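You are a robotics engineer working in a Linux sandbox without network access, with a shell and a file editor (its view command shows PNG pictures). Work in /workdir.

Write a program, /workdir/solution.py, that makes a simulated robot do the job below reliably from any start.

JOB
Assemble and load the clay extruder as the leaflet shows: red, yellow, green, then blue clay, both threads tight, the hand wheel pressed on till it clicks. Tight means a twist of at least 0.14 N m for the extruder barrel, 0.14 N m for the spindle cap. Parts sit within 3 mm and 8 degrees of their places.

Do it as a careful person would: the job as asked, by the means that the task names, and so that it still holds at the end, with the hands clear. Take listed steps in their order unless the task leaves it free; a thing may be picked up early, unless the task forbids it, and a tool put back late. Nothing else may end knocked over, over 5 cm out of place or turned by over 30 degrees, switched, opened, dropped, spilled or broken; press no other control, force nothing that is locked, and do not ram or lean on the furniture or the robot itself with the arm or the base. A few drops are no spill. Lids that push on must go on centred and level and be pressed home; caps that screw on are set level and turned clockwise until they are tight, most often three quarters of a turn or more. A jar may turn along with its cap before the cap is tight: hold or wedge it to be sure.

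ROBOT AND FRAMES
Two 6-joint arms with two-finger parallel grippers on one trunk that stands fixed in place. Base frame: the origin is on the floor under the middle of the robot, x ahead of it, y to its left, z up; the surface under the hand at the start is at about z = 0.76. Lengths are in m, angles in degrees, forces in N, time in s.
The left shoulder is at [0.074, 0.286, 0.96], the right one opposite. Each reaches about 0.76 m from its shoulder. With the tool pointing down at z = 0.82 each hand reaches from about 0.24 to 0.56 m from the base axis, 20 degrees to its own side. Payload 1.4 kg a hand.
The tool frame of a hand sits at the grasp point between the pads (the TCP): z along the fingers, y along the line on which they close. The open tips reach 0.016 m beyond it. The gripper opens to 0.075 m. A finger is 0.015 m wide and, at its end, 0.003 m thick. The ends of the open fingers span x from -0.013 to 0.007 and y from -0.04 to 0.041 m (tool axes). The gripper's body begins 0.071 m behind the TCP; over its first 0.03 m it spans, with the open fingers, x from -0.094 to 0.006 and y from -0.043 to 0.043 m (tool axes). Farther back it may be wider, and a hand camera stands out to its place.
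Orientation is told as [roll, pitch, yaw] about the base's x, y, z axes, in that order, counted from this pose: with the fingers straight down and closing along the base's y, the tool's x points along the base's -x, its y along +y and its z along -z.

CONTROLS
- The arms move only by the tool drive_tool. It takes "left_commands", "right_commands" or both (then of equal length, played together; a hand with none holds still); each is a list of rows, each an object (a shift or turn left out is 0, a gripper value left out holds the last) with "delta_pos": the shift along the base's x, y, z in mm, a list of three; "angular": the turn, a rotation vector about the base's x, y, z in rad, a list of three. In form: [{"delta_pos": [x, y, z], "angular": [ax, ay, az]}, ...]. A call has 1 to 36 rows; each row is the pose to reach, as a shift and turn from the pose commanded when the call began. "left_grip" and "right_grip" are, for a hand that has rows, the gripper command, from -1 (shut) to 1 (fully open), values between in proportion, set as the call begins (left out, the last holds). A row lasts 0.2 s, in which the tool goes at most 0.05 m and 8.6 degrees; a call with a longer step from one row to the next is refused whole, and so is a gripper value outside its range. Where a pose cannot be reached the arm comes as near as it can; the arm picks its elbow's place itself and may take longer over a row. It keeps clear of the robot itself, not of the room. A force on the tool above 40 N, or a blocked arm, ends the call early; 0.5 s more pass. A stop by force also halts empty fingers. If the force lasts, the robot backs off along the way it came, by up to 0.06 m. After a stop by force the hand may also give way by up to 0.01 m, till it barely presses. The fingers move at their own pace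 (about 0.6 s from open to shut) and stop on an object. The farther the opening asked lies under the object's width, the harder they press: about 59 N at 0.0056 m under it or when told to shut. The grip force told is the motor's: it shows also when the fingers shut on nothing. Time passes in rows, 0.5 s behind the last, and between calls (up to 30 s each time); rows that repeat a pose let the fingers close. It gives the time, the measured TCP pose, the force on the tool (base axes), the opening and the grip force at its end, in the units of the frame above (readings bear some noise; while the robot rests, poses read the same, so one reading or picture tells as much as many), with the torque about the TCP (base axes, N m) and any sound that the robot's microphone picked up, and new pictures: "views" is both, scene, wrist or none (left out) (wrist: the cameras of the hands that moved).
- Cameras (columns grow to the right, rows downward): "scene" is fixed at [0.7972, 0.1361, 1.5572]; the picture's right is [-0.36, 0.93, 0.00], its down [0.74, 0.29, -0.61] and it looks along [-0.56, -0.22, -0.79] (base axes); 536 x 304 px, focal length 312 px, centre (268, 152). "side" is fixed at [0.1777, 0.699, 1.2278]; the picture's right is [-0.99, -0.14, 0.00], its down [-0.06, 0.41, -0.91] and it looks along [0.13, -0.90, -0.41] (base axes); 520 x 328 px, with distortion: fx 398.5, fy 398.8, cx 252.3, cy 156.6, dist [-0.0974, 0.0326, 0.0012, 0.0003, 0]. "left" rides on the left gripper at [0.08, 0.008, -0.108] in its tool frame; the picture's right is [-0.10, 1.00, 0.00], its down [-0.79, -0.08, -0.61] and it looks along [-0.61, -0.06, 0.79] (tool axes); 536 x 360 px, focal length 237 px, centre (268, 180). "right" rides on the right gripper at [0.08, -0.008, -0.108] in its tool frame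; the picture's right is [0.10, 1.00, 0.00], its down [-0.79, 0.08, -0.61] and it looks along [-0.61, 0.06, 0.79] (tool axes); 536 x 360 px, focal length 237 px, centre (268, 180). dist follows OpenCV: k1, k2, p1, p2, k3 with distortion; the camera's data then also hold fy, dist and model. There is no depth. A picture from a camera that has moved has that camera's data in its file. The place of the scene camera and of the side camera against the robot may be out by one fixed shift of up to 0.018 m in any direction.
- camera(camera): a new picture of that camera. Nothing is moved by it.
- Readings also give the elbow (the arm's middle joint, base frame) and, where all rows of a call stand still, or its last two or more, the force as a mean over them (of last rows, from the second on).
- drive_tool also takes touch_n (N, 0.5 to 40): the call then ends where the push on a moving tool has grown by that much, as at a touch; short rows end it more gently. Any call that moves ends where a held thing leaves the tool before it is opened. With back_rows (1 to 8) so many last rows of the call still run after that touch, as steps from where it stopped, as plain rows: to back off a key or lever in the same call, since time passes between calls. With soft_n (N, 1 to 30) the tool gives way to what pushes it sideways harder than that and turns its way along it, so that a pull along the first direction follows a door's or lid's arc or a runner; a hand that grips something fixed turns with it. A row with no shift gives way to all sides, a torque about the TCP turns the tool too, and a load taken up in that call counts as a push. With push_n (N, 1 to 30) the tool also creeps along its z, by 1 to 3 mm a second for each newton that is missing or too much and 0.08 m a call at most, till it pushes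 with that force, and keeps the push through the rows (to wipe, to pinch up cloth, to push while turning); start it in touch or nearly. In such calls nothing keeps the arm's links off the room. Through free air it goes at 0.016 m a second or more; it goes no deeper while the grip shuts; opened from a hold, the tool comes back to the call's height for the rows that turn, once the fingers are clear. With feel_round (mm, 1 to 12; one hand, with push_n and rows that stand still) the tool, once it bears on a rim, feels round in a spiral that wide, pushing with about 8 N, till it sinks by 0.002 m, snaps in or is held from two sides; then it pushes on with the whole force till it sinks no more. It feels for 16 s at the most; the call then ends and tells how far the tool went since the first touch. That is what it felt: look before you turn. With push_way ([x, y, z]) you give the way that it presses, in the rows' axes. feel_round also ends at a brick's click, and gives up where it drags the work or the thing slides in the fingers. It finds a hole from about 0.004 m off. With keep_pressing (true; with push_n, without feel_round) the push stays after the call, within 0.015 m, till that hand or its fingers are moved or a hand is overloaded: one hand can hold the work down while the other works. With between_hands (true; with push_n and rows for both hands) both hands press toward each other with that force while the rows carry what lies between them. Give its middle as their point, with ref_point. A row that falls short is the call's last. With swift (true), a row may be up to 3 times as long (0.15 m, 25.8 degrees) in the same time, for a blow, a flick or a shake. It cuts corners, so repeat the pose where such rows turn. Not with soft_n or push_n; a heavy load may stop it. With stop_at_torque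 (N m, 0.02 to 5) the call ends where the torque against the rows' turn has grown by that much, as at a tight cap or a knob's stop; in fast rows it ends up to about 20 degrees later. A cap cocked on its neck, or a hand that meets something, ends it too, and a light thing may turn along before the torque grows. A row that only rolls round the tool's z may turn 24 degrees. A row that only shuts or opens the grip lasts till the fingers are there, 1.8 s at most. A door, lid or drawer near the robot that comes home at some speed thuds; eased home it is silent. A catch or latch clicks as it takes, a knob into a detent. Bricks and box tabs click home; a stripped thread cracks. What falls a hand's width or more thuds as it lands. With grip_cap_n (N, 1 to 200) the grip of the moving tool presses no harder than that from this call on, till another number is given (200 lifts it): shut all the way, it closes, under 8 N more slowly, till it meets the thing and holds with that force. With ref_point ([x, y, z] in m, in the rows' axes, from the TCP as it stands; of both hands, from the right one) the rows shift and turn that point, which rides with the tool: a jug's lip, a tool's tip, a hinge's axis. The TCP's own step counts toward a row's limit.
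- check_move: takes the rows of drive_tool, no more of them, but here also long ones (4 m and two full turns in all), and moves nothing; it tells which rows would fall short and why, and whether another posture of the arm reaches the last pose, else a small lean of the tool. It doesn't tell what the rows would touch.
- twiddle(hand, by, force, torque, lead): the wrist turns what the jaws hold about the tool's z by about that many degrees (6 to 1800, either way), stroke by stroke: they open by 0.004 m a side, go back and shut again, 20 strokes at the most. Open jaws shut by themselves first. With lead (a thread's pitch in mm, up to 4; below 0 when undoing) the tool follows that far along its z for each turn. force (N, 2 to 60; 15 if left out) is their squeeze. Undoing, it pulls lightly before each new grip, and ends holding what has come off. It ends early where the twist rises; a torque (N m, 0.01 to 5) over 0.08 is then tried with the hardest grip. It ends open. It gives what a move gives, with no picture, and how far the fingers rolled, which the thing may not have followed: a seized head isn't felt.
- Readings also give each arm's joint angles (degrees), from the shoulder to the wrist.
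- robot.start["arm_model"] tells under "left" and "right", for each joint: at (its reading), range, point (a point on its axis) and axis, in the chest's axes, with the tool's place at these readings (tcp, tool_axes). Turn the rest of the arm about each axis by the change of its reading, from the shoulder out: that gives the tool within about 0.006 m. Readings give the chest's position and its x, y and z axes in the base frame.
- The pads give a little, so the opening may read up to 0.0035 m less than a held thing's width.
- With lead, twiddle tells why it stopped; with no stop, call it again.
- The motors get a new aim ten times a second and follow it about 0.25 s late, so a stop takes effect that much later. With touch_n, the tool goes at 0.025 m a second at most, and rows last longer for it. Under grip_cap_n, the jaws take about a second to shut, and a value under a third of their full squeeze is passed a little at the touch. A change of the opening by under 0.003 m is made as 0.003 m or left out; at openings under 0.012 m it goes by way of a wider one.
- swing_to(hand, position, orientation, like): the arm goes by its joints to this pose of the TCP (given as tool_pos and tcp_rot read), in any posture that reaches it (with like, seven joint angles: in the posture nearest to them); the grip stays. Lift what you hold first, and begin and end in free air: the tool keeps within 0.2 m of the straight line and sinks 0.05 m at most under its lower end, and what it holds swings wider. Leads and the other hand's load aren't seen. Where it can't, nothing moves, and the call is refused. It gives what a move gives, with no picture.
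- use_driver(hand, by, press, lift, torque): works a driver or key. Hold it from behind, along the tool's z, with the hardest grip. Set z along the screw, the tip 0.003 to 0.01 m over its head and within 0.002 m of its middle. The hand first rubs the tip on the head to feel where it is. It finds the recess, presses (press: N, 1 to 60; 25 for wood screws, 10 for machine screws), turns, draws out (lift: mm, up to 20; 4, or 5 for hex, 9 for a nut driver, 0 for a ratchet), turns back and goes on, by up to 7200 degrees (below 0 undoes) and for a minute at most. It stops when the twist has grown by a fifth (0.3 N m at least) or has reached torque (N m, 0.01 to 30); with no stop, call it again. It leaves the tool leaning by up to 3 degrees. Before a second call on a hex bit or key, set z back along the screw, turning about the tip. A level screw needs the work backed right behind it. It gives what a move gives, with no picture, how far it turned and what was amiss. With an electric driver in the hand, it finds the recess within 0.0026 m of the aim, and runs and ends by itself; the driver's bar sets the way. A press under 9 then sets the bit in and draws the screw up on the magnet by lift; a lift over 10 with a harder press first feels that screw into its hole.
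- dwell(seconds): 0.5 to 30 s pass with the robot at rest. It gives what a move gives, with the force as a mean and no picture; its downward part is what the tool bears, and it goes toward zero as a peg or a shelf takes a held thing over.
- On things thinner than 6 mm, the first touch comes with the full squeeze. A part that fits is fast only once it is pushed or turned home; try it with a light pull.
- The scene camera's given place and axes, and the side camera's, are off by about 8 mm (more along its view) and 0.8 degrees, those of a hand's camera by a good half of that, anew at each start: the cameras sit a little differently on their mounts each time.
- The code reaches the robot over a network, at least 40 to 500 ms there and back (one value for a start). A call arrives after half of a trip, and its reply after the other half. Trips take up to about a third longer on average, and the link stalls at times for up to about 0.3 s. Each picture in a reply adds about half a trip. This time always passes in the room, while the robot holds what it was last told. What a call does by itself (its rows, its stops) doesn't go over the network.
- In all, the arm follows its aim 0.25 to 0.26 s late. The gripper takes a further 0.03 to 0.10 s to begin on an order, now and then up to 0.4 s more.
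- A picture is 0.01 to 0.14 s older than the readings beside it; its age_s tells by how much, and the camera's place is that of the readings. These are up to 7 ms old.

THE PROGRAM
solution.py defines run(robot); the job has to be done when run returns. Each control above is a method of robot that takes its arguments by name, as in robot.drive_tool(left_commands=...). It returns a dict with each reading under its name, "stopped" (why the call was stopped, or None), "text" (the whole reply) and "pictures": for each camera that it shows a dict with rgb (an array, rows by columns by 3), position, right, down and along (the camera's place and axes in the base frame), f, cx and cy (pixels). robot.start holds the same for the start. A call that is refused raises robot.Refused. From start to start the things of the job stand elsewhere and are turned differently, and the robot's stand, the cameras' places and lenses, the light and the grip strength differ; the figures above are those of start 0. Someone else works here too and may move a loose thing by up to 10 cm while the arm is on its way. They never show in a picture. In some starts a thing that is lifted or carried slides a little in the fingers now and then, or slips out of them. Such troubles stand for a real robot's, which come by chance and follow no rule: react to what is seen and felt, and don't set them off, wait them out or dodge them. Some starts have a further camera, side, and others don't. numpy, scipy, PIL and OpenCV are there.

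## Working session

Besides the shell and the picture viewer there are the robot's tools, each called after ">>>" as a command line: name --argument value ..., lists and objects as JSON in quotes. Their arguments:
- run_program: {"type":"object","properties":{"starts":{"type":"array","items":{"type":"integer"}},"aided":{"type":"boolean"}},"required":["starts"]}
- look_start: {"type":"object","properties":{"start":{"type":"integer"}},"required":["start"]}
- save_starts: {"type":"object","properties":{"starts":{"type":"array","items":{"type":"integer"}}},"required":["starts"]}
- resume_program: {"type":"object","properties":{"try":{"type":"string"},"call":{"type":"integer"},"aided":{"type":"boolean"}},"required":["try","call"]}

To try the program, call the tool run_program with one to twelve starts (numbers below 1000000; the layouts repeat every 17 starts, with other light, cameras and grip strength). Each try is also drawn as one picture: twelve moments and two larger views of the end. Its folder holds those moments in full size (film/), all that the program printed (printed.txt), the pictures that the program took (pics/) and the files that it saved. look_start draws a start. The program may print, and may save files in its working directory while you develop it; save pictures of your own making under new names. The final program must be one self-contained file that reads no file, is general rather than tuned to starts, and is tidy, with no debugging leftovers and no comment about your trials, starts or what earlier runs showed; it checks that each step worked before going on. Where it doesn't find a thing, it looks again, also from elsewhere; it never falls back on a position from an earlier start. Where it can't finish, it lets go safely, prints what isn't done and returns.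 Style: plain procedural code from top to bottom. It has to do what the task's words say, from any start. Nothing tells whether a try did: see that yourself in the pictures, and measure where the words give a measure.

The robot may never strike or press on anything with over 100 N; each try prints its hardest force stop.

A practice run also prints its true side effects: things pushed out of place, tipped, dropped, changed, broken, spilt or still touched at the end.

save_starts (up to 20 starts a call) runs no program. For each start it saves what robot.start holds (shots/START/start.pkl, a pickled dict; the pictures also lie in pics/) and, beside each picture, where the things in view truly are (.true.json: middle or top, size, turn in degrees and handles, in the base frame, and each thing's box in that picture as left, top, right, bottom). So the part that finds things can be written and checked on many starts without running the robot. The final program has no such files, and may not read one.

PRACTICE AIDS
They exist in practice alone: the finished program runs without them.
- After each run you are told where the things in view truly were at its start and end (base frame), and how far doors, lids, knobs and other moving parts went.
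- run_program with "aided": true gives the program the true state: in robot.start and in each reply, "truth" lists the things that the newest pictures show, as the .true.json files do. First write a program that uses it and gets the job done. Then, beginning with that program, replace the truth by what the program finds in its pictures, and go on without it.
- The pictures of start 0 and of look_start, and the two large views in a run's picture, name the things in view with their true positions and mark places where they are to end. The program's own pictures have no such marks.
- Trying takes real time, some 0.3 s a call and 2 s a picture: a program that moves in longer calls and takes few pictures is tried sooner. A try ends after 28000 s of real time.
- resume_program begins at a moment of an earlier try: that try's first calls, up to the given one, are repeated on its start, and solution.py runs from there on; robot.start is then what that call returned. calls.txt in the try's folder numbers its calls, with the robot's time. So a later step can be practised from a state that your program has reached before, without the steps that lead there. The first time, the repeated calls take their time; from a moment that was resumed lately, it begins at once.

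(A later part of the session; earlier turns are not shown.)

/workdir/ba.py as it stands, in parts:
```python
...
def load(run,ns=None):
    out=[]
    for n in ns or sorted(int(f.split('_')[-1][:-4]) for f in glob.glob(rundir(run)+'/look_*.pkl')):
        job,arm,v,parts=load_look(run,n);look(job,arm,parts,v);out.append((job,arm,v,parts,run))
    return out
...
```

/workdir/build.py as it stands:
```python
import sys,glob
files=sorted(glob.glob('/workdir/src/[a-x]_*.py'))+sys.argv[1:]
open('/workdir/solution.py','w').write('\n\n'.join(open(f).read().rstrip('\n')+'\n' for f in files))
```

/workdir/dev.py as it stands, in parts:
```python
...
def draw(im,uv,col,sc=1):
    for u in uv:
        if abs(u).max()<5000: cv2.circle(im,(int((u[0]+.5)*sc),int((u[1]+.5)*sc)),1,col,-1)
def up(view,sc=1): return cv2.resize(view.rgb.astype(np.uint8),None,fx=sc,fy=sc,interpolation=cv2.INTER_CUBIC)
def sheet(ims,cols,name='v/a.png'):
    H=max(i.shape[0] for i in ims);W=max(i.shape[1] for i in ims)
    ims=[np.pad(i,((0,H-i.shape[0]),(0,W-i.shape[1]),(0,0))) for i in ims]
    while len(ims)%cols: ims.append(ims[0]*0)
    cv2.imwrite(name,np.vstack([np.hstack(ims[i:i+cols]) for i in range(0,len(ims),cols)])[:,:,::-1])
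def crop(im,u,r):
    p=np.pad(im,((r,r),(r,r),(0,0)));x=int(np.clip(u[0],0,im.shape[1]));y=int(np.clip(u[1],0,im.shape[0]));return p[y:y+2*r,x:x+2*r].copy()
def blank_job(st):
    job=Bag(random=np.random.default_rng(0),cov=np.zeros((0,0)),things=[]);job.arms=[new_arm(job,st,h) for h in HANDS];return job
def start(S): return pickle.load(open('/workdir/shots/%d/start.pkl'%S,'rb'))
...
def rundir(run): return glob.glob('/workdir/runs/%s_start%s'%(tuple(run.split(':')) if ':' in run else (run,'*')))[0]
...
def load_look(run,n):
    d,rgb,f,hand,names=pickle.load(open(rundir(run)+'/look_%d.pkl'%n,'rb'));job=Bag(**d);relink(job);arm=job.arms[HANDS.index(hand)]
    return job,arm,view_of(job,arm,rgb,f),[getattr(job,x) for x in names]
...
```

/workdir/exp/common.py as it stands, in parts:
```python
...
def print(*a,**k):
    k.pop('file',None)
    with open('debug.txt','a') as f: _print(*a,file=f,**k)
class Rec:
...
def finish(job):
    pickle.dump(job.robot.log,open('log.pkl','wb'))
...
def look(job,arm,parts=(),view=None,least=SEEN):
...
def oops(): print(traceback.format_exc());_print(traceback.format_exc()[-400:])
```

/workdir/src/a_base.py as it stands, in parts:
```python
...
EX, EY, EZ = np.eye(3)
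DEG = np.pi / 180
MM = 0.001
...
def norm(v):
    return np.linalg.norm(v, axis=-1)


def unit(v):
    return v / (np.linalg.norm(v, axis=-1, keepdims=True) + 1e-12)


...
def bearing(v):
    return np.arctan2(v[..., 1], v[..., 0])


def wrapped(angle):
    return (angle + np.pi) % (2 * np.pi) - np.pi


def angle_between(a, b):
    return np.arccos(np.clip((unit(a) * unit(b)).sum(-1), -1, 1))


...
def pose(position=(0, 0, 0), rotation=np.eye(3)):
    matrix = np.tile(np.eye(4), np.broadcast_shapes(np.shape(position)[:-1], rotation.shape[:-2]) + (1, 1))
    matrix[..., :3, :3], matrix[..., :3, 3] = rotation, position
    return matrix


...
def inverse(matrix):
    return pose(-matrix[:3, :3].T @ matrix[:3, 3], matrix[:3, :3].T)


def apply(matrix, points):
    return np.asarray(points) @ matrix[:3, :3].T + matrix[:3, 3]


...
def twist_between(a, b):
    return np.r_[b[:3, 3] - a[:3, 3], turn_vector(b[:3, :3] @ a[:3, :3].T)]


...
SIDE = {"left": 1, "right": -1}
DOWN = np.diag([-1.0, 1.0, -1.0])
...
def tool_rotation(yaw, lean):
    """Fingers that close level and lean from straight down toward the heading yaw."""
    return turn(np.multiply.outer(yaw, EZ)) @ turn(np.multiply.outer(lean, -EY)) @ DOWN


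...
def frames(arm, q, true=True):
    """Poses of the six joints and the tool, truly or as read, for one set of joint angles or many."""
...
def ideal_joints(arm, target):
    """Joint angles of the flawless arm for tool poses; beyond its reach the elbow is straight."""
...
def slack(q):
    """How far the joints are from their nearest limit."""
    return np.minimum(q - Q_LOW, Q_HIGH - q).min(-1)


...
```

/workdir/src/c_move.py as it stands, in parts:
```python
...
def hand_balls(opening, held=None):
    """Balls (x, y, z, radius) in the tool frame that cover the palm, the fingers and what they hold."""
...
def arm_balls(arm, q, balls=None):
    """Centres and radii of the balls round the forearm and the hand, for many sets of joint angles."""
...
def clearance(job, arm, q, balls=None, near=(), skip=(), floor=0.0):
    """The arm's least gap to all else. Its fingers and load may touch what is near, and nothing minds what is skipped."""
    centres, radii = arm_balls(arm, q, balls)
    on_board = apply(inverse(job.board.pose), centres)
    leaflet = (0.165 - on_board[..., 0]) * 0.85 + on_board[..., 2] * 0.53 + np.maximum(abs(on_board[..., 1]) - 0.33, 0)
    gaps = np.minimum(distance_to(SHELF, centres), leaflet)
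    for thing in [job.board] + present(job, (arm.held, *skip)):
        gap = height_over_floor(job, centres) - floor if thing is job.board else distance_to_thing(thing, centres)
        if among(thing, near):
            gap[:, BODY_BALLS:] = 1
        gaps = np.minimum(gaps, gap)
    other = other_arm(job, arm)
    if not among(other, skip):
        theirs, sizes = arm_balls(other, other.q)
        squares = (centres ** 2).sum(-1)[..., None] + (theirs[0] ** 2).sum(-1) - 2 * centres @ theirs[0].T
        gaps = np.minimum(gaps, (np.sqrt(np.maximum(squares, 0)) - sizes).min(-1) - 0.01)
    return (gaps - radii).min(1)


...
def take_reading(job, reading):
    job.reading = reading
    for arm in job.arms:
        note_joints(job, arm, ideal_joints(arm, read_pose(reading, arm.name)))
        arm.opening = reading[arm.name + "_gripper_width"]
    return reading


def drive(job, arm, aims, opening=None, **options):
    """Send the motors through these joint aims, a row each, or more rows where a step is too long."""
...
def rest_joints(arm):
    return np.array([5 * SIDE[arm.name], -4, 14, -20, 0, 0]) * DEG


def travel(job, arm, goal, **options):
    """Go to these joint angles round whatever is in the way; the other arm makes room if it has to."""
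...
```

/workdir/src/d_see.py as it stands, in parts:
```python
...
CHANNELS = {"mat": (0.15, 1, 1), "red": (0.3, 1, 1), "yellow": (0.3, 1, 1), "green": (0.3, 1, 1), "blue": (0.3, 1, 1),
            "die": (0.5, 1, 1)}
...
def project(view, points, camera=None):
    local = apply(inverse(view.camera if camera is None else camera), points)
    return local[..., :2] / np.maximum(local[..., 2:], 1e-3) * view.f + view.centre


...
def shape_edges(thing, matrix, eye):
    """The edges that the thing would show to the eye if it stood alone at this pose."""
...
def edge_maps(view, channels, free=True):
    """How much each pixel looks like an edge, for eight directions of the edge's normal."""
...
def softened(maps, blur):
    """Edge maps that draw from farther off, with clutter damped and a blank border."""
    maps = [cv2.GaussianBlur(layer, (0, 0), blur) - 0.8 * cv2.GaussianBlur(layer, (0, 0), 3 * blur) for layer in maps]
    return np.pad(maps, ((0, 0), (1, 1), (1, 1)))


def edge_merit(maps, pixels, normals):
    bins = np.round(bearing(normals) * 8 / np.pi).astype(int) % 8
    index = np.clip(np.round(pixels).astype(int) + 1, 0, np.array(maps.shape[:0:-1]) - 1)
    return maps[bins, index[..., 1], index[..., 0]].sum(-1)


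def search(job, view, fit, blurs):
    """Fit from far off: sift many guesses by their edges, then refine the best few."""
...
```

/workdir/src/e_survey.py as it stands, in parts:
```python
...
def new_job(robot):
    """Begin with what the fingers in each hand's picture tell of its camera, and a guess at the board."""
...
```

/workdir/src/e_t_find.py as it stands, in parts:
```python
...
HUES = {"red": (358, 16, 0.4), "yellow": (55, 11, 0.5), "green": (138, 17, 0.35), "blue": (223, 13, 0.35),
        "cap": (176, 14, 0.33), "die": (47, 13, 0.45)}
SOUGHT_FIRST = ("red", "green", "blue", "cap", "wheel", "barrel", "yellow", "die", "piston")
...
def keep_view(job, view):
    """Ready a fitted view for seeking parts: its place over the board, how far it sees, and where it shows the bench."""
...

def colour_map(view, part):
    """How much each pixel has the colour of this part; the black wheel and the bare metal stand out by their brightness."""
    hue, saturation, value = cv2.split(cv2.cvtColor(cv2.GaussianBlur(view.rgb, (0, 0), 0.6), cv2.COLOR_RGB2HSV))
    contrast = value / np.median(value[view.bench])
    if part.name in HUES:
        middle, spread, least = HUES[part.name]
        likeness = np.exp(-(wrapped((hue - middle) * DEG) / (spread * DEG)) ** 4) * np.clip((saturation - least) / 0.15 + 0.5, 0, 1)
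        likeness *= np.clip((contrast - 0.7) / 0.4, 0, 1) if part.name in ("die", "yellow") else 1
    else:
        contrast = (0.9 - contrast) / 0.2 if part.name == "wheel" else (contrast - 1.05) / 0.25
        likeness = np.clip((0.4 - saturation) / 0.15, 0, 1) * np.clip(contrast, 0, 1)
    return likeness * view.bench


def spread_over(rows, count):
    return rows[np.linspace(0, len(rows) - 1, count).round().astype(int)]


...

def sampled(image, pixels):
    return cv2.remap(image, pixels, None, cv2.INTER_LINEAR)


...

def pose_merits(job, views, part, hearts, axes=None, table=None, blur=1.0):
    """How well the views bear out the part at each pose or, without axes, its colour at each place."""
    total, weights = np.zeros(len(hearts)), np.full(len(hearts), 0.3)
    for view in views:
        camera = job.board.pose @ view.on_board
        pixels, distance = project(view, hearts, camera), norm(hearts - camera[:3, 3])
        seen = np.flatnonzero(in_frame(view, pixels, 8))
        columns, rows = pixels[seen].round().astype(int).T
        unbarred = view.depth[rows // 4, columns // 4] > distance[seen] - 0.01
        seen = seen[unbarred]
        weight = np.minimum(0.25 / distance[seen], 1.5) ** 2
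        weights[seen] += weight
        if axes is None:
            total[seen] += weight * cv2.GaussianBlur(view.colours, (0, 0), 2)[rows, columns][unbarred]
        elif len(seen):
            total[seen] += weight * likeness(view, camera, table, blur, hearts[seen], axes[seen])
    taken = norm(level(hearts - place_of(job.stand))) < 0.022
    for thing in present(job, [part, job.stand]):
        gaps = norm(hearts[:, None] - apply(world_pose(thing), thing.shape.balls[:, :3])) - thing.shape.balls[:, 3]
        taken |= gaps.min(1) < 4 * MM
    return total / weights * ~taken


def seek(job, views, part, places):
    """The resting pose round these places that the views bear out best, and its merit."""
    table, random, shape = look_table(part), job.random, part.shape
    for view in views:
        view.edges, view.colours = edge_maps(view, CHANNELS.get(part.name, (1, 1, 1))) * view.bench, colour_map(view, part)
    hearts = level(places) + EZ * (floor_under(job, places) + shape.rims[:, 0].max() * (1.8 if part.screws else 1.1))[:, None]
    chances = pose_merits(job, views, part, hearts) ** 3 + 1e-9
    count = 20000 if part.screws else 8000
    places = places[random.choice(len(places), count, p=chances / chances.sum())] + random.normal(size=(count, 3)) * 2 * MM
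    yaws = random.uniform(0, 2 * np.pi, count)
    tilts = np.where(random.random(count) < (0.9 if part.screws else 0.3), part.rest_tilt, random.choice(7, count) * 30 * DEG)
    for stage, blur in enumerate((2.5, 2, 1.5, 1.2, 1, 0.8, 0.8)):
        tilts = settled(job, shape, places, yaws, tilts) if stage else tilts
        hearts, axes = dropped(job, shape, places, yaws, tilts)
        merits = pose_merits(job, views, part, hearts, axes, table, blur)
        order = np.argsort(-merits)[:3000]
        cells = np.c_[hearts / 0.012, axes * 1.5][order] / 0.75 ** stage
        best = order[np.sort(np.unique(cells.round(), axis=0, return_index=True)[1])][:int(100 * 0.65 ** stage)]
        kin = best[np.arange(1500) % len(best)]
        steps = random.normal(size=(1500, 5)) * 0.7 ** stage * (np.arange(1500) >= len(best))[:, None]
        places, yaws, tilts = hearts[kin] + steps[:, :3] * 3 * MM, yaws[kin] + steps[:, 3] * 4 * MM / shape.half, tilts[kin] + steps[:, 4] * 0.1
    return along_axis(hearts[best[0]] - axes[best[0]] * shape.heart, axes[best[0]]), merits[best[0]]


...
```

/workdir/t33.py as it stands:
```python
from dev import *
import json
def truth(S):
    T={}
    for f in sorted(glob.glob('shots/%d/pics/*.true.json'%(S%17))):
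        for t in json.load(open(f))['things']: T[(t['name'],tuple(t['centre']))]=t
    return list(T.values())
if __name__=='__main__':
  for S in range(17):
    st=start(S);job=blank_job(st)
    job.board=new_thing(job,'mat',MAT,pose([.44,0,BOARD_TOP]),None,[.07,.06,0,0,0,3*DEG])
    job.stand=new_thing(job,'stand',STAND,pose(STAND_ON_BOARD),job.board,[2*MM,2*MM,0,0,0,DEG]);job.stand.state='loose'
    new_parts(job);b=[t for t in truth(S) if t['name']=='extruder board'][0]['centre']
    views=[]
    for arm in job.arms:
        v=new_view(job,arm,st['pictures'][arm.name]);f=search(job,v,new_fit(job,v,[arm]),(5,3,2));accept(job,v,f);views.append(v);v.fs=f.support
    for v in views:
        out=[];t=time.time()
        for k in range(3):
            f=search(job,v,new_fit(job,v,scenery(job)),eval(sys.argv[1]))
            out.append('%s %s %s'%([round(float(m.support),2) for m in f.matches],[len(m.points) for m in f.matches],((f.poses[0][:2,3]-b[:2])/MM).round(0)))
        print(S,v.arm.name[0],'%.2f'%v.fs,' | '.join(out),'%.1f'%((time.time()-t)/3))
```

```bash
cd /workdir && cat > exp/e22.py <<'E'
def run(robot):
    job=new_job(Rec(robot));L,R=job.arms;out=[];rnd=job.random
    def gap(a,b):
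        (c,r),(t,s)=arm_balls(L,a,hand_balls(.075)),arm_balls(R,b,hand_balls(.075))
        return (norm(c[:,:,None]-t[:,None])-r[:,None]-s).min((1,2))
    def rows(arm,Q):
        T0=frames(arm,arm.aim,False)[6]
        return [{"delta_pos":(t[:3]/MM).tolist(),"angular":t[3:].tolist()} for t in [twist_between(T0,T) for T in frames(arm,Q,False)[6]]]
    try:
        while len(out)<260:
            P=[np.array([rnd.uniform(.3,.55),rnd.uniform(-.12,.12),rnd.uniform(.82,1.0)])];P.append(P[0]+rnd.normal(size=3)*.07)
            Q=[ideal_joints(a,pose(p,tool_rotation(bearing(p-a.base)+rnd.uniform(-85,85)*DEG,rnd.uniform(-35,90)*DEG))) for a,p in zip(job.arms,P)]
            if min(slack(q) for q in Q)<6*DEG or gap(Q[0][None],Q[1][None])[0]>0: continue
            A,B=[np.linspace(rest_joints(a)+[SIDE[a.name]*.3,0,0,0,0,0],q,200) for a,q in zip(job.arms,Q)];G=gap(A,B)
            if G[0]<.13: continue
            i0=np.argmax(G<.11);i1=np.argmax(G<0);idx=np.r_[np.linspace(0,i0,8)[:-1],np.linspace(i0,i1,28)].round().astype(int)
            r=robot.check_move(left_commands=rows(L,A[idx]),right_commands=rows(R,B[idx]));out.append((A[idx],B[idx],r['text']))
        pickle.dump(out,open('probe.pkl','wb'));print(out[0][2]);print(out[1][2]);print(r.keys())
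        arm=L;g=rest_joints(L);travel(job,L,g);print('before',((arm.q-arm.aim)/DEG).round(2))
        for k in range(2):
            r=drive(job,arm,[arm.aim+[0,.3,0,0,0,0]],touch_n=.5);print(r['text']);print('stop',((arm.q-arm.aim)/DEG).round(2))
            for j in range(2): r=drive(job,arm,[g+[0,.1,0,0,0,0],g,g,g]);print('after',((arm.q-arm.aim)/DEG).round(2))
        T=frames(arm,g+.05,False)[6];t=job.robot.t
        r=take_reading(job,job.robot.swing_to(hand='left',position=T[:3,3].tolist(),orientation=Rotation.from_matrix(T[:3,:3]@DOWN).as_euler('xyz',degrees=True).tolist()));print(r['text'],job.robot.t-t);arm.aim=g+.05;print('swung',((arm.q-arm.aim)/DEG).round(2))
        for j in range(2): r=drive(job,arm,[g+[0,.1,0,0,0,0],g,g,g]);print('after',((arm.q-arm.aim)/DEG).round(2))
    except Exception: oops()
    finish(job)
E
python build.py exp/common.py exp/e22.py
```

```text
(no output)
```

>>> run_program --starts '[10]' --aided true

```text
start 10: the program ran to its end; ended at 88 s after 270 calls; force stops 0; side effects: none; picture: runs/034_start10/film.png
truly, at the start (base frame, m): brass die middle [0.332, -0.037, 0.774], turned 174.0 degrees; clay pellet middle [0.436, -0.088, 0.778], turned 75.0 degrees; clay pellet middle [0.342, 0.085, 0.778], turned 78.0 degrees; clay pellet middle [0.303, 0.038, 0.778], turned 2.0 degrees; clay pellet middle [0.335, 0.146, 0.778], turned -7.0 degrees; piston middle [0.362, 0.293, 0.776], turned 60.0 degrees; extruder barrel middle [0.416, 0.244, 0.788], turned 92.0 degrees; spindle cap middle [0.512, -0.156, 0.783], turned 75.0 degrees; hand wheel middle [0.351, -0.278, 0.782], turned -65.0 degrees; extruder board middle [0.42, 0.01, 0.764], turned -90.0 degrees; extruder stand middle [0.47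, 0.01, 0.799], turned -90.0 degrees; extruder leaflet middle [0.7, -0.003, 0.893], turned -86.0 degrees
truly, at the end (base frame, m): brass die middle [0.332, -0.037, 0.774], turned 174.0 degrees; clay pellet middle [0.436, -0.088, 0.778], turned 75.0 degrees; clay pellet middle [0.342, 0.085, 0.778], turned 78.0 degrees; clay pellet middle [0.303, 0.038, 0.778], turned 2.0 degrees; clay pellet middle [0.335, 0.146, 0.778], turned -7.0 degrees; piston middle [0.362, 0.293, 0.776], turned 60.0 degrees; extruder barrel middle [0.416, 0.244, 0.788], turned 92.0 degrees; spindle cap middle [0.512, -0.156, 0.783], turned 75.0 degrees; hand wheel middle [0.351, -0.278, 0.782], turned -65.0 degrees; extruder board middle [0.42, 0.01, 0.764], turned -90.0 degrees; extruder stand middle [0.47, 0.01, 0.799], turned -90.0 degrees; extruder leaflet middle [0.7, -0.003, 0.893], turned -86.0 degrees
```

```bash
cd /workdir && grep -v "^right\|^chest\|^left_" runs/034_start10/debug.txt | cut -c1-700
```

```text
every row is in reach
every row is in reach
dict_keys(['stopped', 'text', 'every row is in reach', 'truth', 'pictures'])
before [ 0.43 -0.69  0.68 -0.19  0.11 -0.52]
  STOP drive_tool stopped in row 1 (left hand): the force on the tool changed by as much as was asked; the commanded pose now lies on the row's line, as far along as the tool got
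  TEXT ["stopped in row 1 (left hand): the force on the tool changed by as much as was asked; the commanded pose now lies on the row's line, as far along as the tool got"]
time_s: 75.9
left joints allow a turn about the tool's z of: [120.0, -120.0]
stopped in row 1 (left hand): the force on the tool changed by as much as was asked; the commanded pose now lies on the row's line, as far along as the tool got
stop [ 0.21 -0.34  0.34 -0.1   0.   -0.26]
after [ 0.25  0.06  0.66 -0.22  0.12 -0.45]
after [ 0.11  0.09  0.65 -0.24  0.12 -0.5 ]
  STOP drive_tool stopped in row 1 (left hand): the force on the tool changed by as much as was asked; the commanded pose now lies on the row's line, as far along as the tool got
  TEXT ["stopped in row 1 (left hand): the force on the tool changed by as much as was asked; the commanded pose now lies on the row's line, as far along as the tool got"]
time_s: 80.4
left joints allow a turn about the tool's z of: [120.0, -120.0]
stopped in row 1 (left hand): the force on the tool changed by as much as was asked; the commanded pose now lies on the row's line, as far along as the tool got
stop [ 0.21 -0.34  0.34 -0.1   0.   -0.26]
after [ 0.2   0.69  0.62 -0.22  0.14 -0.39]
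after [ 0.26  0.98  0.59 -0.17  0.03 -0.45]
time_s: 84.5
swung [-0.33 -0.81 -0.83 -1.51 -1.42 -1.11]
after [0.56 1.26 0.34 1.2  0.94 0.34]
after [0.5  1.2  0.35 1.16 1.05 0.4 ]
```

```bash
cd /workdir && python - <<'E'
from dev import *
out=pickle.load(open('runs/034_start10/probe.pkl','rb'))
from collections import Counter
print(Counter(o[2][:60] for o in out).most_common(5))
print([o[2][:600] for o in out if 'every' not in o[2]][:3])
E
```

```text
[('every row is in reach', 237), ('right hand would fall short: row 35 (row 35: the arm would m', 5), ('left hand would fall short: row 34 (row 34: the arm would me', 2), ('left hand would fall short: row 31 (row 31: the arm would me', 2), ('right hand would fall short: row 31, 32 (row 31: the arm wou', 1)]
['right hand would fall short: row 35 (row 35: the arm would meet the other arm; short by 0.006 m and 0.0 degrees; no clear posture reaches the last pose from here; it does with the tool turned by [5.0, 14.0, -1.0] degrees about the base axes)', 'right hand would fall short: row 31, 32 (row 31: the arm would meet the other arm; short by 0.003 m and 0.0 degrees; another posture of the arm reaches the last pose)', 'left hand would fall short: row 28 (row 28: the arm would meet the other arm; short by 0.003 m and 0.0 degrees; no clear posture reaches the last pose from here; it does with the tool turned by [-12.0, 7.0, -5.0] degrees about the base axes)']
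```

```bash
cd /workdir && cat > exp/e22.py <<'E'
def run(robot):
    job=new_job(Rec(robot));L,R=job.arms;out=[];rnd=job.random
    def gap(a,b):
        (c,r),(t,s)=arm_balls(L,a,hand_balls(.075)),arm_balls(R,b,hand_balls(.075))
        return (norm(c[:,:,None]-t[:,None])-r[:,None]-s).min((1,2))
    def rows(arm,Q):
        T0=frames(arm,arm.aim,False)[6]
        return [{"delta_pos":(t[:3]/MM).tolist(),"angular":t[3:].tolist()} for t in [twist_between(T0,T) for T in frames(arm,Q,False)[6]]]
    def rand(a,p): return ideal_joints(a,pose(p,tool_rotation(bearing(p-a.base)+rnd.uniform(-85,85)*DEG,rnd.uniform(-35,90)*DEG)))
    try:
        home=rest_joints(L)+[.4,0,0,0,0,0];travel(job,L,home)
        for k in range(16):
            while True:
                p=np.array([rnd.uniform(.33,.55),rnd.uniform(-.1,.1),rnd.uniform(.9,1.0)]);q=rand(R,p)
                if slack(q)>8*DEG and clearance(job,R,q,floor=.07)[0]>.04 and gap(home[None],q[None])[0]>.13: break
            travel(job,R,q)
            for j in range(22):
                while True:
                    q=rand(L,p+rnd.normal(size=3)*.08)
                    if slack(q)>6*DEG and gap(q[None],R.q[None])[0]<0: break
                A=np.linspace(L.aim,q,300);G=gap(A,R.q[None])
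                i0=np.argmax(G<.10);i1=np.argmax(G<0);idx=np.r_[np.linspace(0,i0,8)[:-1],np.linspace(i0,i1,28)].round().astype(int)
                r=robot.check_move(left_commands=rows(L,A[idx]));out.append((A[idx],R.q,R.aim,r['text']))
            pickle.dump(out,open('probe.pkl','wb'))
    except Exception: oops()
    finish(job)
E
python build.py exp/common.py exp/e22.py
```

```text
(no output)
```

>>> run_program --starts '[10]' --aided true

```text
start 10: the program ran to its end; ended at 153 s after 369 calls; force stops 0; side effects: none; picture: runs/035_start10/film.png
truly, at the start (base frame, m): brass die middle [0.332, -0.037, 0.774], turned 174.0 degrees; clay pellet middle [0.436, -0.088, 0.778], turned 75.0 degrees; clay pellet middle [0.342, 0.085, 0.778], turned 78.0 degrees; clay pellet middle [0.303, 0.038, 0.778], turned 2.0 degrees; clay pellet middle [0.335, 0.146, 0.778], turned -7.0 degrees; piston middle [0.362, 0.293, 0.776], turned 60.0 degrees; extruder barrel middle [0.416, 0.244, 0.788], turned 92.0 degrees; spindle cap middle [0.512, -0.156, 0.783], turned 75.0 degrees; hand wheel middle [0.351, -0.278, 0.782], turned -65.0 degrees; extruder board middle [0.42, 0.01, 0.764], turned -90.0 degrees; extruder stand middle [0.47, 0.01, 0.799], turned -90.0 degrees; extruder leaflet middle [0.7, -0.003, 0.893], turned -86.0 degrees
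truly, at the end (base frame, m): brass die middle [0.332, -0.037, 0.774], turned 174.0 degrees; clay pellet middle [0.436, -0.088, 0.778], turned 75.0 degrees; clay pellet middle [0.342, 0.085, 0.778], turned 78.0 degrees; clay pellet middle [0.303, 0.038, 0.778], turned 2.0 degrees; clay pellet middle [0.335, 0.146, 0.778], turned -7.0 degrees; piston middle [0.362, 0.293, 0.776], turned 60.0 degrees; extruder barrel middle [0.416, 0.244, 0.788], turned 92.0 degrees; spindle cap middle [0.512, -0.156, 0.783], turned 75.0 degrees; hand wheel middle [0.351, -0.278, 0.782], turned -65.0 degrees; extruder stand middle [0.47, 0.01, 0.799], turned -90.0 degrees; extruder board middle [0.42, 0.01, 0.764], turned -90.0 degrees; extruder leaflet middle [0.7, -0.003, 0.893], turned -86.0 degrees
```

```bash
cd /workdir && cat > t40.py <<'E'
from dev import *
import re
out=pickle.load(open('runs/035_start10/probe.pkl','rb'));job=blank_job(start(10));L,R=job.arms
res=[];OKS=[]
for A,q,aim,text in out:
    m=re.search(r'\(row (\d+): the arm would meet',text)
    if 'every' not in text and not m: continue
    k=int(m.group(1))-1 if m else len(A)-1
    (c,r),(t,s)=arm_balls(L,A,hand_balls(.075)),arm_balls(R,q,hand_balls(.075));G=norm(c[:,:,None]-t[0])-r[:,None]-s
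    a,b=np.unravel_index(G[k].argmin(),G[k].shape);res.append((round(G[k].min()/MM),int(a),int(b),bool(m),A[k],q))
print(len(res),sum(r[3] for r in res));print(np.percentile([r[0] for r in res],[5,25,50,75,90,95,100]))
print([r[:3] for r in sorted(res,key=lambda r:-r[0])[:60]])
pickle.dump(res,open('/tmp/res.pkl','wb'))
print((np.vstack([np.zeros((5,4)),hand_balls(.075)])/MM).round()[5:22].tolist())
E
python t40.py
```

```text
352 109
[-1.   -1.    0.    0.25 18.   25.45 51.  ]
[(51, 45, 18), (44, 44, 32), (42, 18, 45), (39, 37, 33), (38, 44, 32), (38, 10, 32), (36, 18, 18), (35, 41, 33), (34, 18, 18), (33, 18, 18), (33, 18, 33), (33, 18, 18), (31, 44, 18), (30, 45, 33), (27, 18, 18), (27, 45, 32), (26, 18, 4), (26, 44, 33), (25, 44, 30), (25, 18, 33), (25, 42, 32), (24, 18, 18), (24, 18, 33), (24, 5, 31), (23, 33, 41), (23, 19, 18), (23, 44, 33), (21, 5, 16), (21, 18, 16), (20, 18, 16), (20, 9, 23), (20, 45, 18), (19, 14, 23), (19, 45, 18), (19, 44, 10), (18, 18, 33), (18, 44, 32), (17, 18, 15), (17, 18, 10), (16, 9, 33), (15, 44, 29), (15, 15, 18), (15, 18, 4), (14, 20, 33), (14, 18, 32), (14, 19, 30), (13, 5, 33), (13, 18, 10), (13, 5, 15), (13, 45, 45), (13, 18, 16), (13, 14, 30), (12, 3, 16), (11, 4, 33), (11, 15, 33), (10, 18, 37), (10, 44, 16), (10, 16, 4), (9, 17, 33), (9, 44, 33)]
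[[-16.0, -24.0, -90.0, 24.0], [-16.0, 24.0, -90.0, 24.0], [-44.0, -24.0, -90.0, 24.0], [-44.0, 24.0, -90.0, 24.0], [-72.0, -24.0, -90.0, 24.0], [-72.0, 24.0, -90.0, 24.0], [0.0, -37.0, -77.0, 10.0], [0.0, 0.0, -77.0, 10.0], [0.0, 37.0, -77.0, 10.0], [-88.0, -37.0, -77.0, 10.0], [-88.0, 0.0, -77.0, 10.0], [-88.0, 37.0, -77.0, 10.0], [-44.0, 0.0, -125.0, 38.0], [-44.0, 0.0, -170.0, 46.0], [83.0, 0.0, -112.0, 20.0], [52.0, 0.0, -125.0, 10.0], [22.0, 0.0, -130.0, 12.0]]
```

```bash
cd /workdir && python - <<'E'
s=open('src/c_move.py').read()
s=s.replace("- sizes).min(-1) - 0.01)","- sizes).min(-1) - 0.03)")
open('src/c_move.py','w').write(s)
E
cat > cl.py <<'E'
from sv import *
import os
NAMES={'brass die':'die','piston':'piston','extruder barrel':'barrel','spindle cap':'cap','hand wheel':'wheel'}
def cases(S,only=None):
    run='033:%d'%S
    if not os.path.exists(rundir(run)+'/index.pkl'): return
    for t,b,ns,now in pickle.load(open(rundir(run)+'/index.pkl','rb')):
        name=NAMES.get(t['name'],'pellet')
        if only and name not in only: continue
        if now and name!='pellet': t=now[0]
        V=[]
        for n in ns:
            job,arm,v,_=load_look(run,n);V.append(keep_view(job,look(job,arm,view=v)))
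        c=apply(job.board.pose,np.array(t['centre'])-b)
        if name=='pellet':
            r,g,bl=np.median([v.rgb[tuple(project(v,c).round().astype(int)[::-1])] for v in V],0);name='blue' if bl>max(r,g) else 'red' if r>1.5*g else 'green' if g>1.4*r else 'yellow'
        yield job,getattr(job,name),V,c,t
def near(c,r):
    x,y=np.meshgrid(*[np.arange(-r,r+1e-6,.004)]*2);return c+np.c_[x.ravel(),y.ravel(),0*x.ravel()]
if __name__=='__main__':
    rows=[];only=sys.argv[1].split(',');K=int(sys.argv[2])
    for S in map(int,sys.argv[3].split(',')):
        for job,part,V,c,t in cases(S,only):
            V=V[:K];m,merit=seek(job,V,part,near(c,.05 if part.screws else .025));tl=angle_between(m[:3,2],EZ)/DEG
            if part.plug: tl=min(tl,180-tl)
            print(S,part.name,'%.2f'%merit,((m[:3,3]-c)/MM).round(1),round(tl),t['tilt'],round(bearing(m[:3,2])/DEG),t['yaw'],[round(float(norm(v.camera[:3,3]-c)),2) for v in V],flush=True)
            for v in V:
                u=project(v,m[:3,3]);Z=3;im=up(v,Z);draw(im,project(v,shape_edges(part,m,v.camera[:3,3])[::2,:3]),(255,0,255),Z);rows.append(crop(im,u*Z,75)[::-1,::-1])
                rows.append(crop(cv2.resize(np.dstack([v.colours*255]*3).astype(np.uint8),None,fx=Z,fy=Z),u*Z,75)[::-1,::-1])
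    sheet(rows,12)
E
export OMP_NUM_THREADS=1 OPENBLAS_NUM_THREADS=1; python cl.py piston,die 3 0,5,7,8,11,12,15
```

```text
0 piston 0.19 [0.5 0.2 0. ] 0 0 -46 -12.0 [0.18, 0.2, 0.16]
0 die 0.11 [0.1 0.2 1.1] 29 25 14 131.0 [0.2, 0.19, 0.23]
5 die 0.43 [0.8 0.2 0.6] 0 0 -96 2.0 [0.2, 0.17, 0.2]
5 piston 0.26 [0.4 0.4 0.1] 0 0 -150 71.0 [0.17, 0.2, 0.2]
7 die 0.04 [12.3 17.8  5.6] 90 0 -16 89.0 [0.4, 0.32, 0.4]
7 piston 0.09 [-29.4 -12.    8.4] 59 22 -99 77.0 [0.18, 0.35, 0.25]
8 die 0.28 [0.  0.8 0.5] 0 0 115 2.0 [0.4, 0.27, 0.31]
8 piston 0.22 [0.3 0.8 0.1] 0 0 168 -97.0 [0.23, 0.18, 0.23]
11 die 0.33 [0.1 0.1 0.5] 0 0 156 180.0 [0.16, 0.17, 0.2]
11 piston 0.14 [1.7 1.2 1.1] 33 90 1 90.0 [0.18, 0.2, 0.22]
12 piston 0.26 [-0.3  0.4  0. ] 0 0 142 -86.0 [0.4, 0.34, 0.29]
12 die 0.00 [-1.5 11.7 -0.5] 25 30 -178 159.0 [0.6, 0.6, 0.6]
15 die 0.55 [-0.1 -0.3  0.6] 0 0 -68 -143.0 [0.18, 0.18, 0.19]
15 piston 0.22 [ 1.4 -0.4 -0.4] 90 90 176 -94.0 [0.18, 0.2, 0.18]
```

View /workdir/v/a.png

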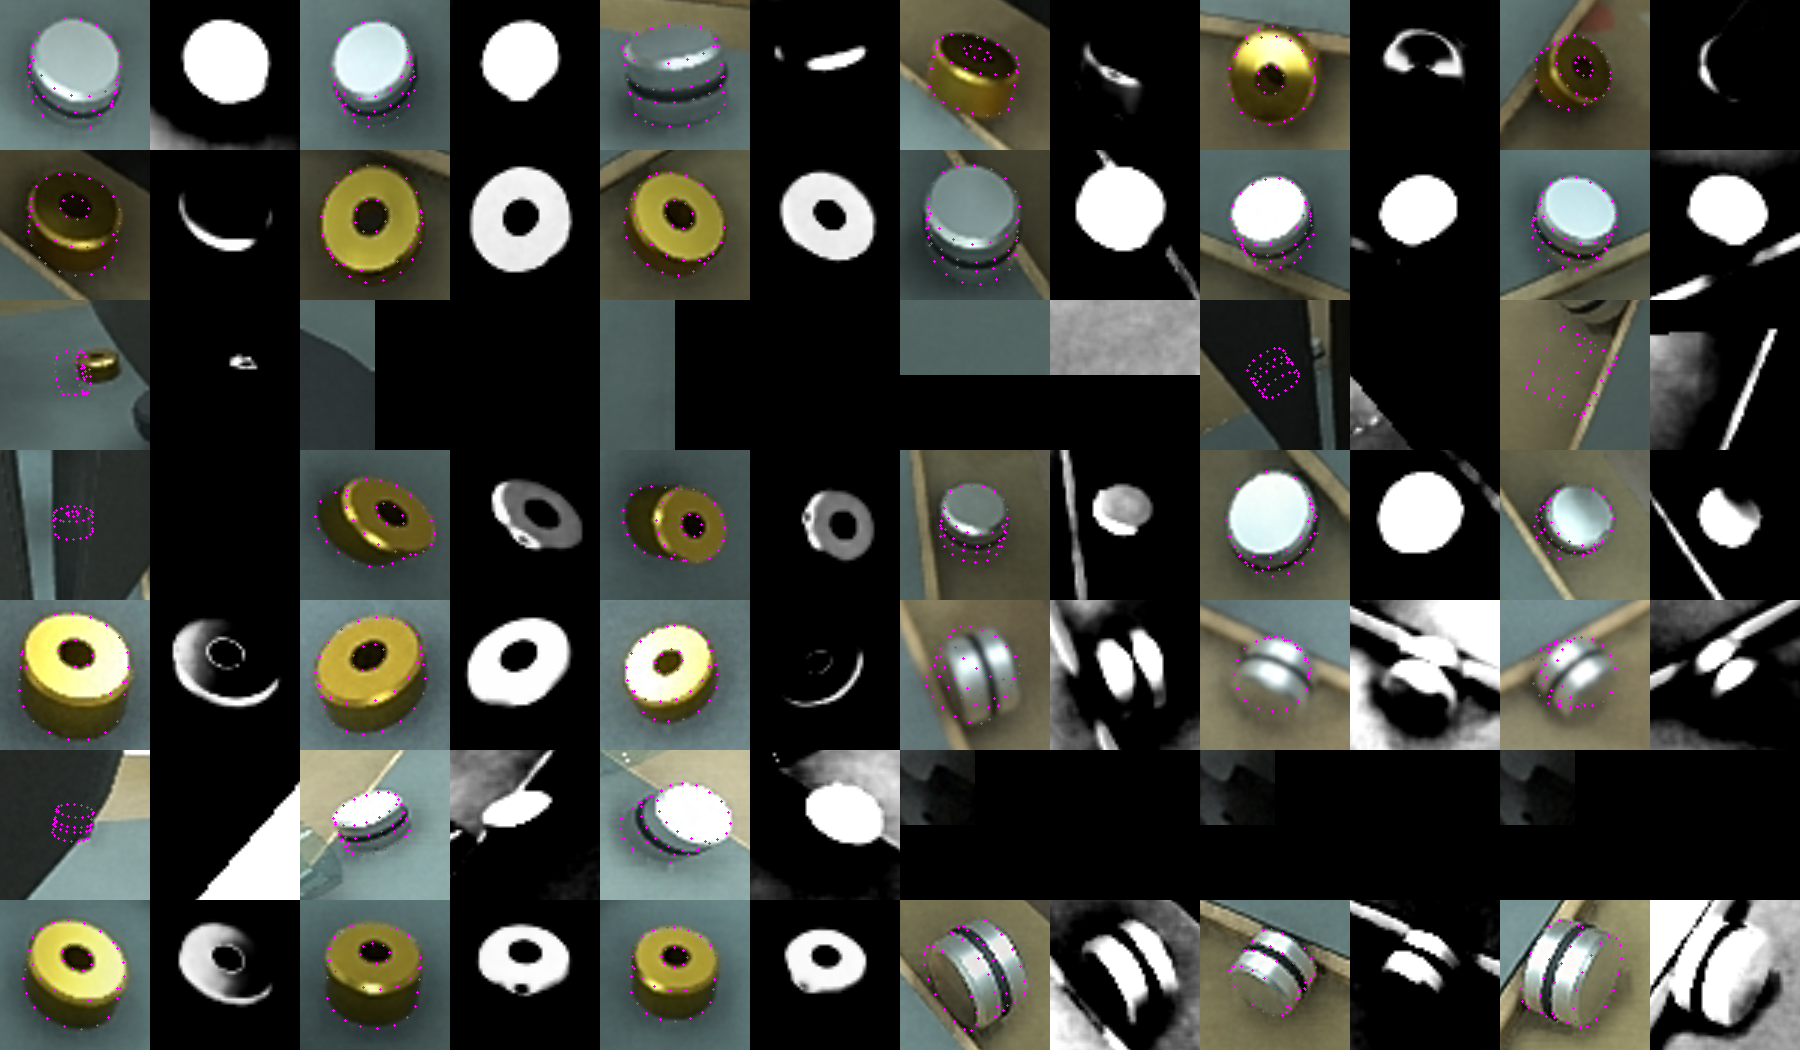

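```bash
cd /workdir && python - <<'E'
s=open('src/e_t_find.py').read()
a=s.index('def colour_map');b=s.index('def spread_over')
s=s[:a]+'''def colour_maps(view, part):
    """How much each pixel looks like the part, and like the hole or seal in it or else like the bench round it."""
    hue, saturation, value = cv2.split(cv2.cvtColor(cv2.GaussianBlur(view.rgb, (0, 0), 0.6), cv2.COLOR_RGB2HSV))
    contrast = value / np.median(value[view.bench])
    if part.name in HUES:
        middle, spread, least = HUES[part.name]
        colour = np.exp(-(wrapped((hue - middle) * DEG) / (spread * DEG)) ** 4) * np.clip((saturation - least) / 0.15 + 0.5, 0, 1)
        colour *= np.clip((contrast - 0.7) / 0.4, 0, 1) if part.name == "yellow" else 1
    else:
        contrast = (0.9 - contrast) / 0.2 if part.name == "wheel" else (contrast - 1.05) / 0.25
        colour = np.clip((0.4 - saturation) / 0.15, 0, 1) * np.clip(contrast, 0, 1)
    if part.name in ("die", "piston"):
        closed = cv2.morphologyEx(value, cv2.MORPH_CLOSE, np.ones((13, 13) if part.name == "die" else (7, 7)))
        return colour * view.bench, np.clip((closed - value) / (closed + 5) / 0.4, 0, 1)
    return colour * view.bench, 1 - colour


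'''+s[b:]
a=s.index('def sampled');b=s.index('def pose_merits')
s=s[:a]+'''def sampled(image, blur, pixels):
    return cv2.remap(cv2.GaussianBlur(image, (0, 0), 0.6 * blur), pixels, None, cv2.INTER_LINEAR)


def likeness(view, camera, table, blur, hearts, axes):
    """How well the outlines and colours of a part at each of these poses match the view; its well lit top counts most."""
    sight = unit(camera[:3, 3] - hearts)
    rise = (sight * axes).sum(1)
    front = unit(sight - rise[:, None] * axes)
    to_room = np.stack([front, np.cross(axes, front), axes], 1).astype(np.float32)
    to_camera = to_room @ np.float32(camera[:3, :3])
    rows = table[np.round(np.arcsin(rise.clip(-1, 1)) / (6 * DEG)).astype(int) + 15]
    points = rows[..., :3] @ to_camera + apply(inverse(camera), hearts)[:, None].astype(np.float32)
    flat, tangents = points[..., :2] / points[..., 2:], rows[:, :48, 3:] @ to_camera
    normals = (tangents[..., :2] - flat[:, :48] * tangents[..., 2:])[..., ::-1] * np.float32([1, -1])
    pixels = (flat * view.f + view.centre).astype(np.float32)
    outline = edge_merit(softened(view.edges, blur), pixels[:, :48], normals) / 48 * (blur + 0.8)
    lit = np.clip(0.3 + (rows[:, 48:72, :3] @ to_room[..., 2:])[..., 0] / 0.009, 0.05, 1)
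    colour = np.average(sampled(view.colours, blur, pixels[:, 48:72]), 1, lit)
    return (outline + 0.05) * (0.15 + colour) * (0.3 + 0.7 * sampled(view.shades, blur, pixels[:, 72:]).mean(1))


'''+s[b:]
s=s.replace("view.edges, view.colours = edge_maps(view, CHANNELS.get(part.name, (1, 1, 1))) * view.bench, colour_map(view, part)","view.edges = edge_maps(view, CHANNELS.get(part.name, (1, 1, 1))) * view.bench\n        view.colours, view.shades = colour_maps(view, part)")
s=s.replace('"die": (47, 13, 0.45)','"die": (47, 13, 0.52)')
open('src/e_t_find.py','w').write(s)
E
export OMP_NUM_THREADS=1 OPENBLAS_NUM_THREADS=1; (python t36.py 0 2 > /tmp/d0.txt 2>&1 & python t36.py 1 2 > /tmp/d1.txt 2>&1; wait; cat /tmp/d0.txt /tmp/d1.txt);  python cl.py piston,die 2 0,5,11,15,4,6
```

```text
031:0   red 0.60  1   0| gre 0.62  1   0| blu 0.48  2 -20| cap 0.25  1  -1| whe 0.21  0   2| bar 0.25  1   0| yel 0.34  1   0| die 0.49  1  -0| pis 0.26  1   0 19s
031:2   red 0.60  1   0| gre 0.57  1   0| blu 0.63  1   0| cap 0.26  1  -1| whe 0.30  1   0| bar 0.18  1  -0| yel 0.38  0   0| die 0.31  1   0| pis 0.28  1   0 26s
031:5   red 0.53  1   0| gre 0.56  0   0| blu 0.57  1   0| cap 0.26  1  -1| whe 0.23  0   0| bar 0.17  1  -0| yel 0.43  1   0| die 0.50  1   0| pis 0.26  1   0 23s
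031:7   red 0.65  0   0| gre 0.65  0   0| blu 0.61  0   0| cap 0.33  0  -1| whe 0.25  0   0| bar 0.22  1   0| yel 0.55  1   0| die 0.36  1   0| pis 0.19  6 -22 21s
031:9   red 0.62  1   0| gre 0.62  0   0| blu 0.39  1   0| cap 0.32  1  -1| whe 0.22  0   0| bar 0.19  1   1| yel 0.34  0   0| die 0.41  1   0| pis 0.28  0   0 20s
031:11  red 0.61  0   0| gre 0.62  1   0| blu 0.53  1   0| cap 0.27  1  -0| whe 0.25  1   0| bar 0.18  1  -0| yel 0.48  1  -0| die 0.48  1   0| pis 0.10  3 -86 25s
030:4   red 0.46  3 -90| gre 0.50  2   0| blu 0.61  1   0| cap 0.22  1  -1| whe 0.21  1   0| bar 0.15  3  -0| yel 0.37  1   0| die 0.33  2   0| pis 0.27  2   0 24s
032:14  red 0.63  1   0| gre 0.66  0   0| blu 0.57  0   0| cap 0.27  0  -1| whe 0.34  0   0| bar 0.22  1  -0| yel 0.36  1  90| die 0.49  1   0|*pis 0.09 191 -57 24s
032:16  red 0.57  1   0| gre 0.58  0   0| blu 0.54  2   0| cap 0.28  1  -1| whe 0.23  0   0| bar 0.21  1  -0| yel 0.39  1   0| die 0.29  1   0| pis 0.28  0   0 22s
032:17  red 0.48  0   0| gre 0.63  0   0| blu 0.38  2  70| cap 0.24  1  -1| whe 0.37  1   1| bar 0.20  1  -0| yel 0.37  1   0| die 0.52  1   0| pis 0.27  0   0 24s
032:25  red 0.63  1   0| gre 0.60  1   0| blu 0.62  1   0|*cap 0.30 34  -1| whe 0.24  1   2| bar 0.12  4   1| yel 0.50  1   0| die 0.25  1   0| pis 0.26  0   0 23s
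031:1   red 0.61  0   0| gre 0.65  1   0| blu 0.60  0   0| cap 0.34  1  -1| whe 0.29  1   0| bar 0.22  1   1| yel 0.46  0   0| die 0.30  1   0| pis 0.33  0   0 21s
031:3   red 0.60  1   0| gre 0.62  1   0| blu 0.59  1   0| cap 0.28  0  -1| whe 0.28  1   0| bar 0.28  1  -0| yel 0.49  0   0| die 0.25  2  33| pis 0.32  1   0 20s
031:6   red 0.61  1   0| gre 0.42  2   3| blu 0.56  1   0| cap 0.32  1  -1| whe 0.28  0   0| bar 0.21  0  -1| yel 0.55  0   0| die 0.27  1   0| pis 0.29  1   0 23s
031:8   red 0.63  0   0| gre 0.54  0   0| blu 0.60  1   0| cap 0.28  2  -1| whe 0.36  1   1| bar 0.19  2   0| yel 0.47  1   0| die 0.41  1   0| pis 0.22  1   0 22s
031:10  red 0.67  1   0| gre 0.60  1   0| blu 0.59  1   0| cap 0.32  1  -1| whe 0.36  0   0| bar 0.21  1  -0| yel 0.44  1   0| die 0.55  1   0| pis 0.28  1   0 24s
031:12  red 0.59  0   0| gre 0.60  1   1| blu 0.60  1   0| cap 0.31  1  -0| whe 0.24  1   0| bar 0.16  1   0| yel 0.52  1   0| die 0.47  1  -0| pis 0.30  1   0 19s
032:13  red 0.58  0   0| gre 0.65  1   0| blu 0.56  0   0| cap 0.33  0  -1| whe 0.26  1   0| bar 0.23  2   0| yel 0.50  1   0| die 0.36  1   0| pis 0.27  1   0 22s
032:15  red 0.63  1   0| gre 0.51  1   0| blu 0.65  0   0| cap 0.25  1  -1| whe 0.33  0   0| bar 0.12  0   1| yel 0.47  1   0| die 0.28  1   0| pis 0.14  1  -0 22s
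032:21  red 0.47  4  -0| gre 0.57  2   0| blu 0.64  2   0| cap 0.27  2  -1| whe 0.29  0   0| bar 0.18  3  -0| yel 0.41  0   0| die 0.39  1   0| pis 0.26  1   0 23s
032:20  red 0.54  0   0| gre 0.60  1   0| blu 0.59  0   0| cap 0.19  2  -1| whe 0.34  0   0| bar 0.25  0  -0| yel 0.36  1   0| die 0.28  2  42| pis 0.33  1   0 27s
032:28  red 0.59  0   0| gre 0.62  1   0| blu 0.59  0   0| cap 0.28  1  -0| whe 0.32  1   0| bar 0.15  1  -0| yel 0.44  1  -0| die 0.39  1   0| pis 0.15  1  -0 26s
0 piston 0.26 [ 0.6 -0.5  0.1] 0 0 45 -12.0 [0.18, 0.2]
0 die 0.42 [-0.1 -0.1  1.1] 30 25 10 131.0 [0.2, 0.19]
5 die 0.52 [0.8 0.3 0.6] 0 0 -78 2.0 [0.2, 0.17]
5 piston 0.25 [0.4 0.6 0.1] 0 0 -157 71.0 [0.17, 0.2]
11 die 0.39 [0.1 0.2 0.6] 0 0 -115 180.0 [0.16, 0.17]
11 piston 0.18 [ 0.3  1.6 -0.4] 90 90 178 90.0 [0.18, 0.2]
15 die 0.47 [-0.4 -0.3  0.5] 0 0 -101 -143.0 [0.18, 0.18]
15 piston 0.23 [ 0.8 -0.5 -0.4] 90 90 -2 -94.0 [0.18, 0.2]
4 die 0.59 [0.8 0.5 0.6] 0 0 99 -117.0 [0.18, 0.16]
6 piston 0.14 [-0.1 -0.1  0. ] 0 0 -12 18.0 [0.17, 0.18]
6 die 0.59 [0.7 0.2 0.5] 0 0 -143 81.0 [0.17, 0.21]
```

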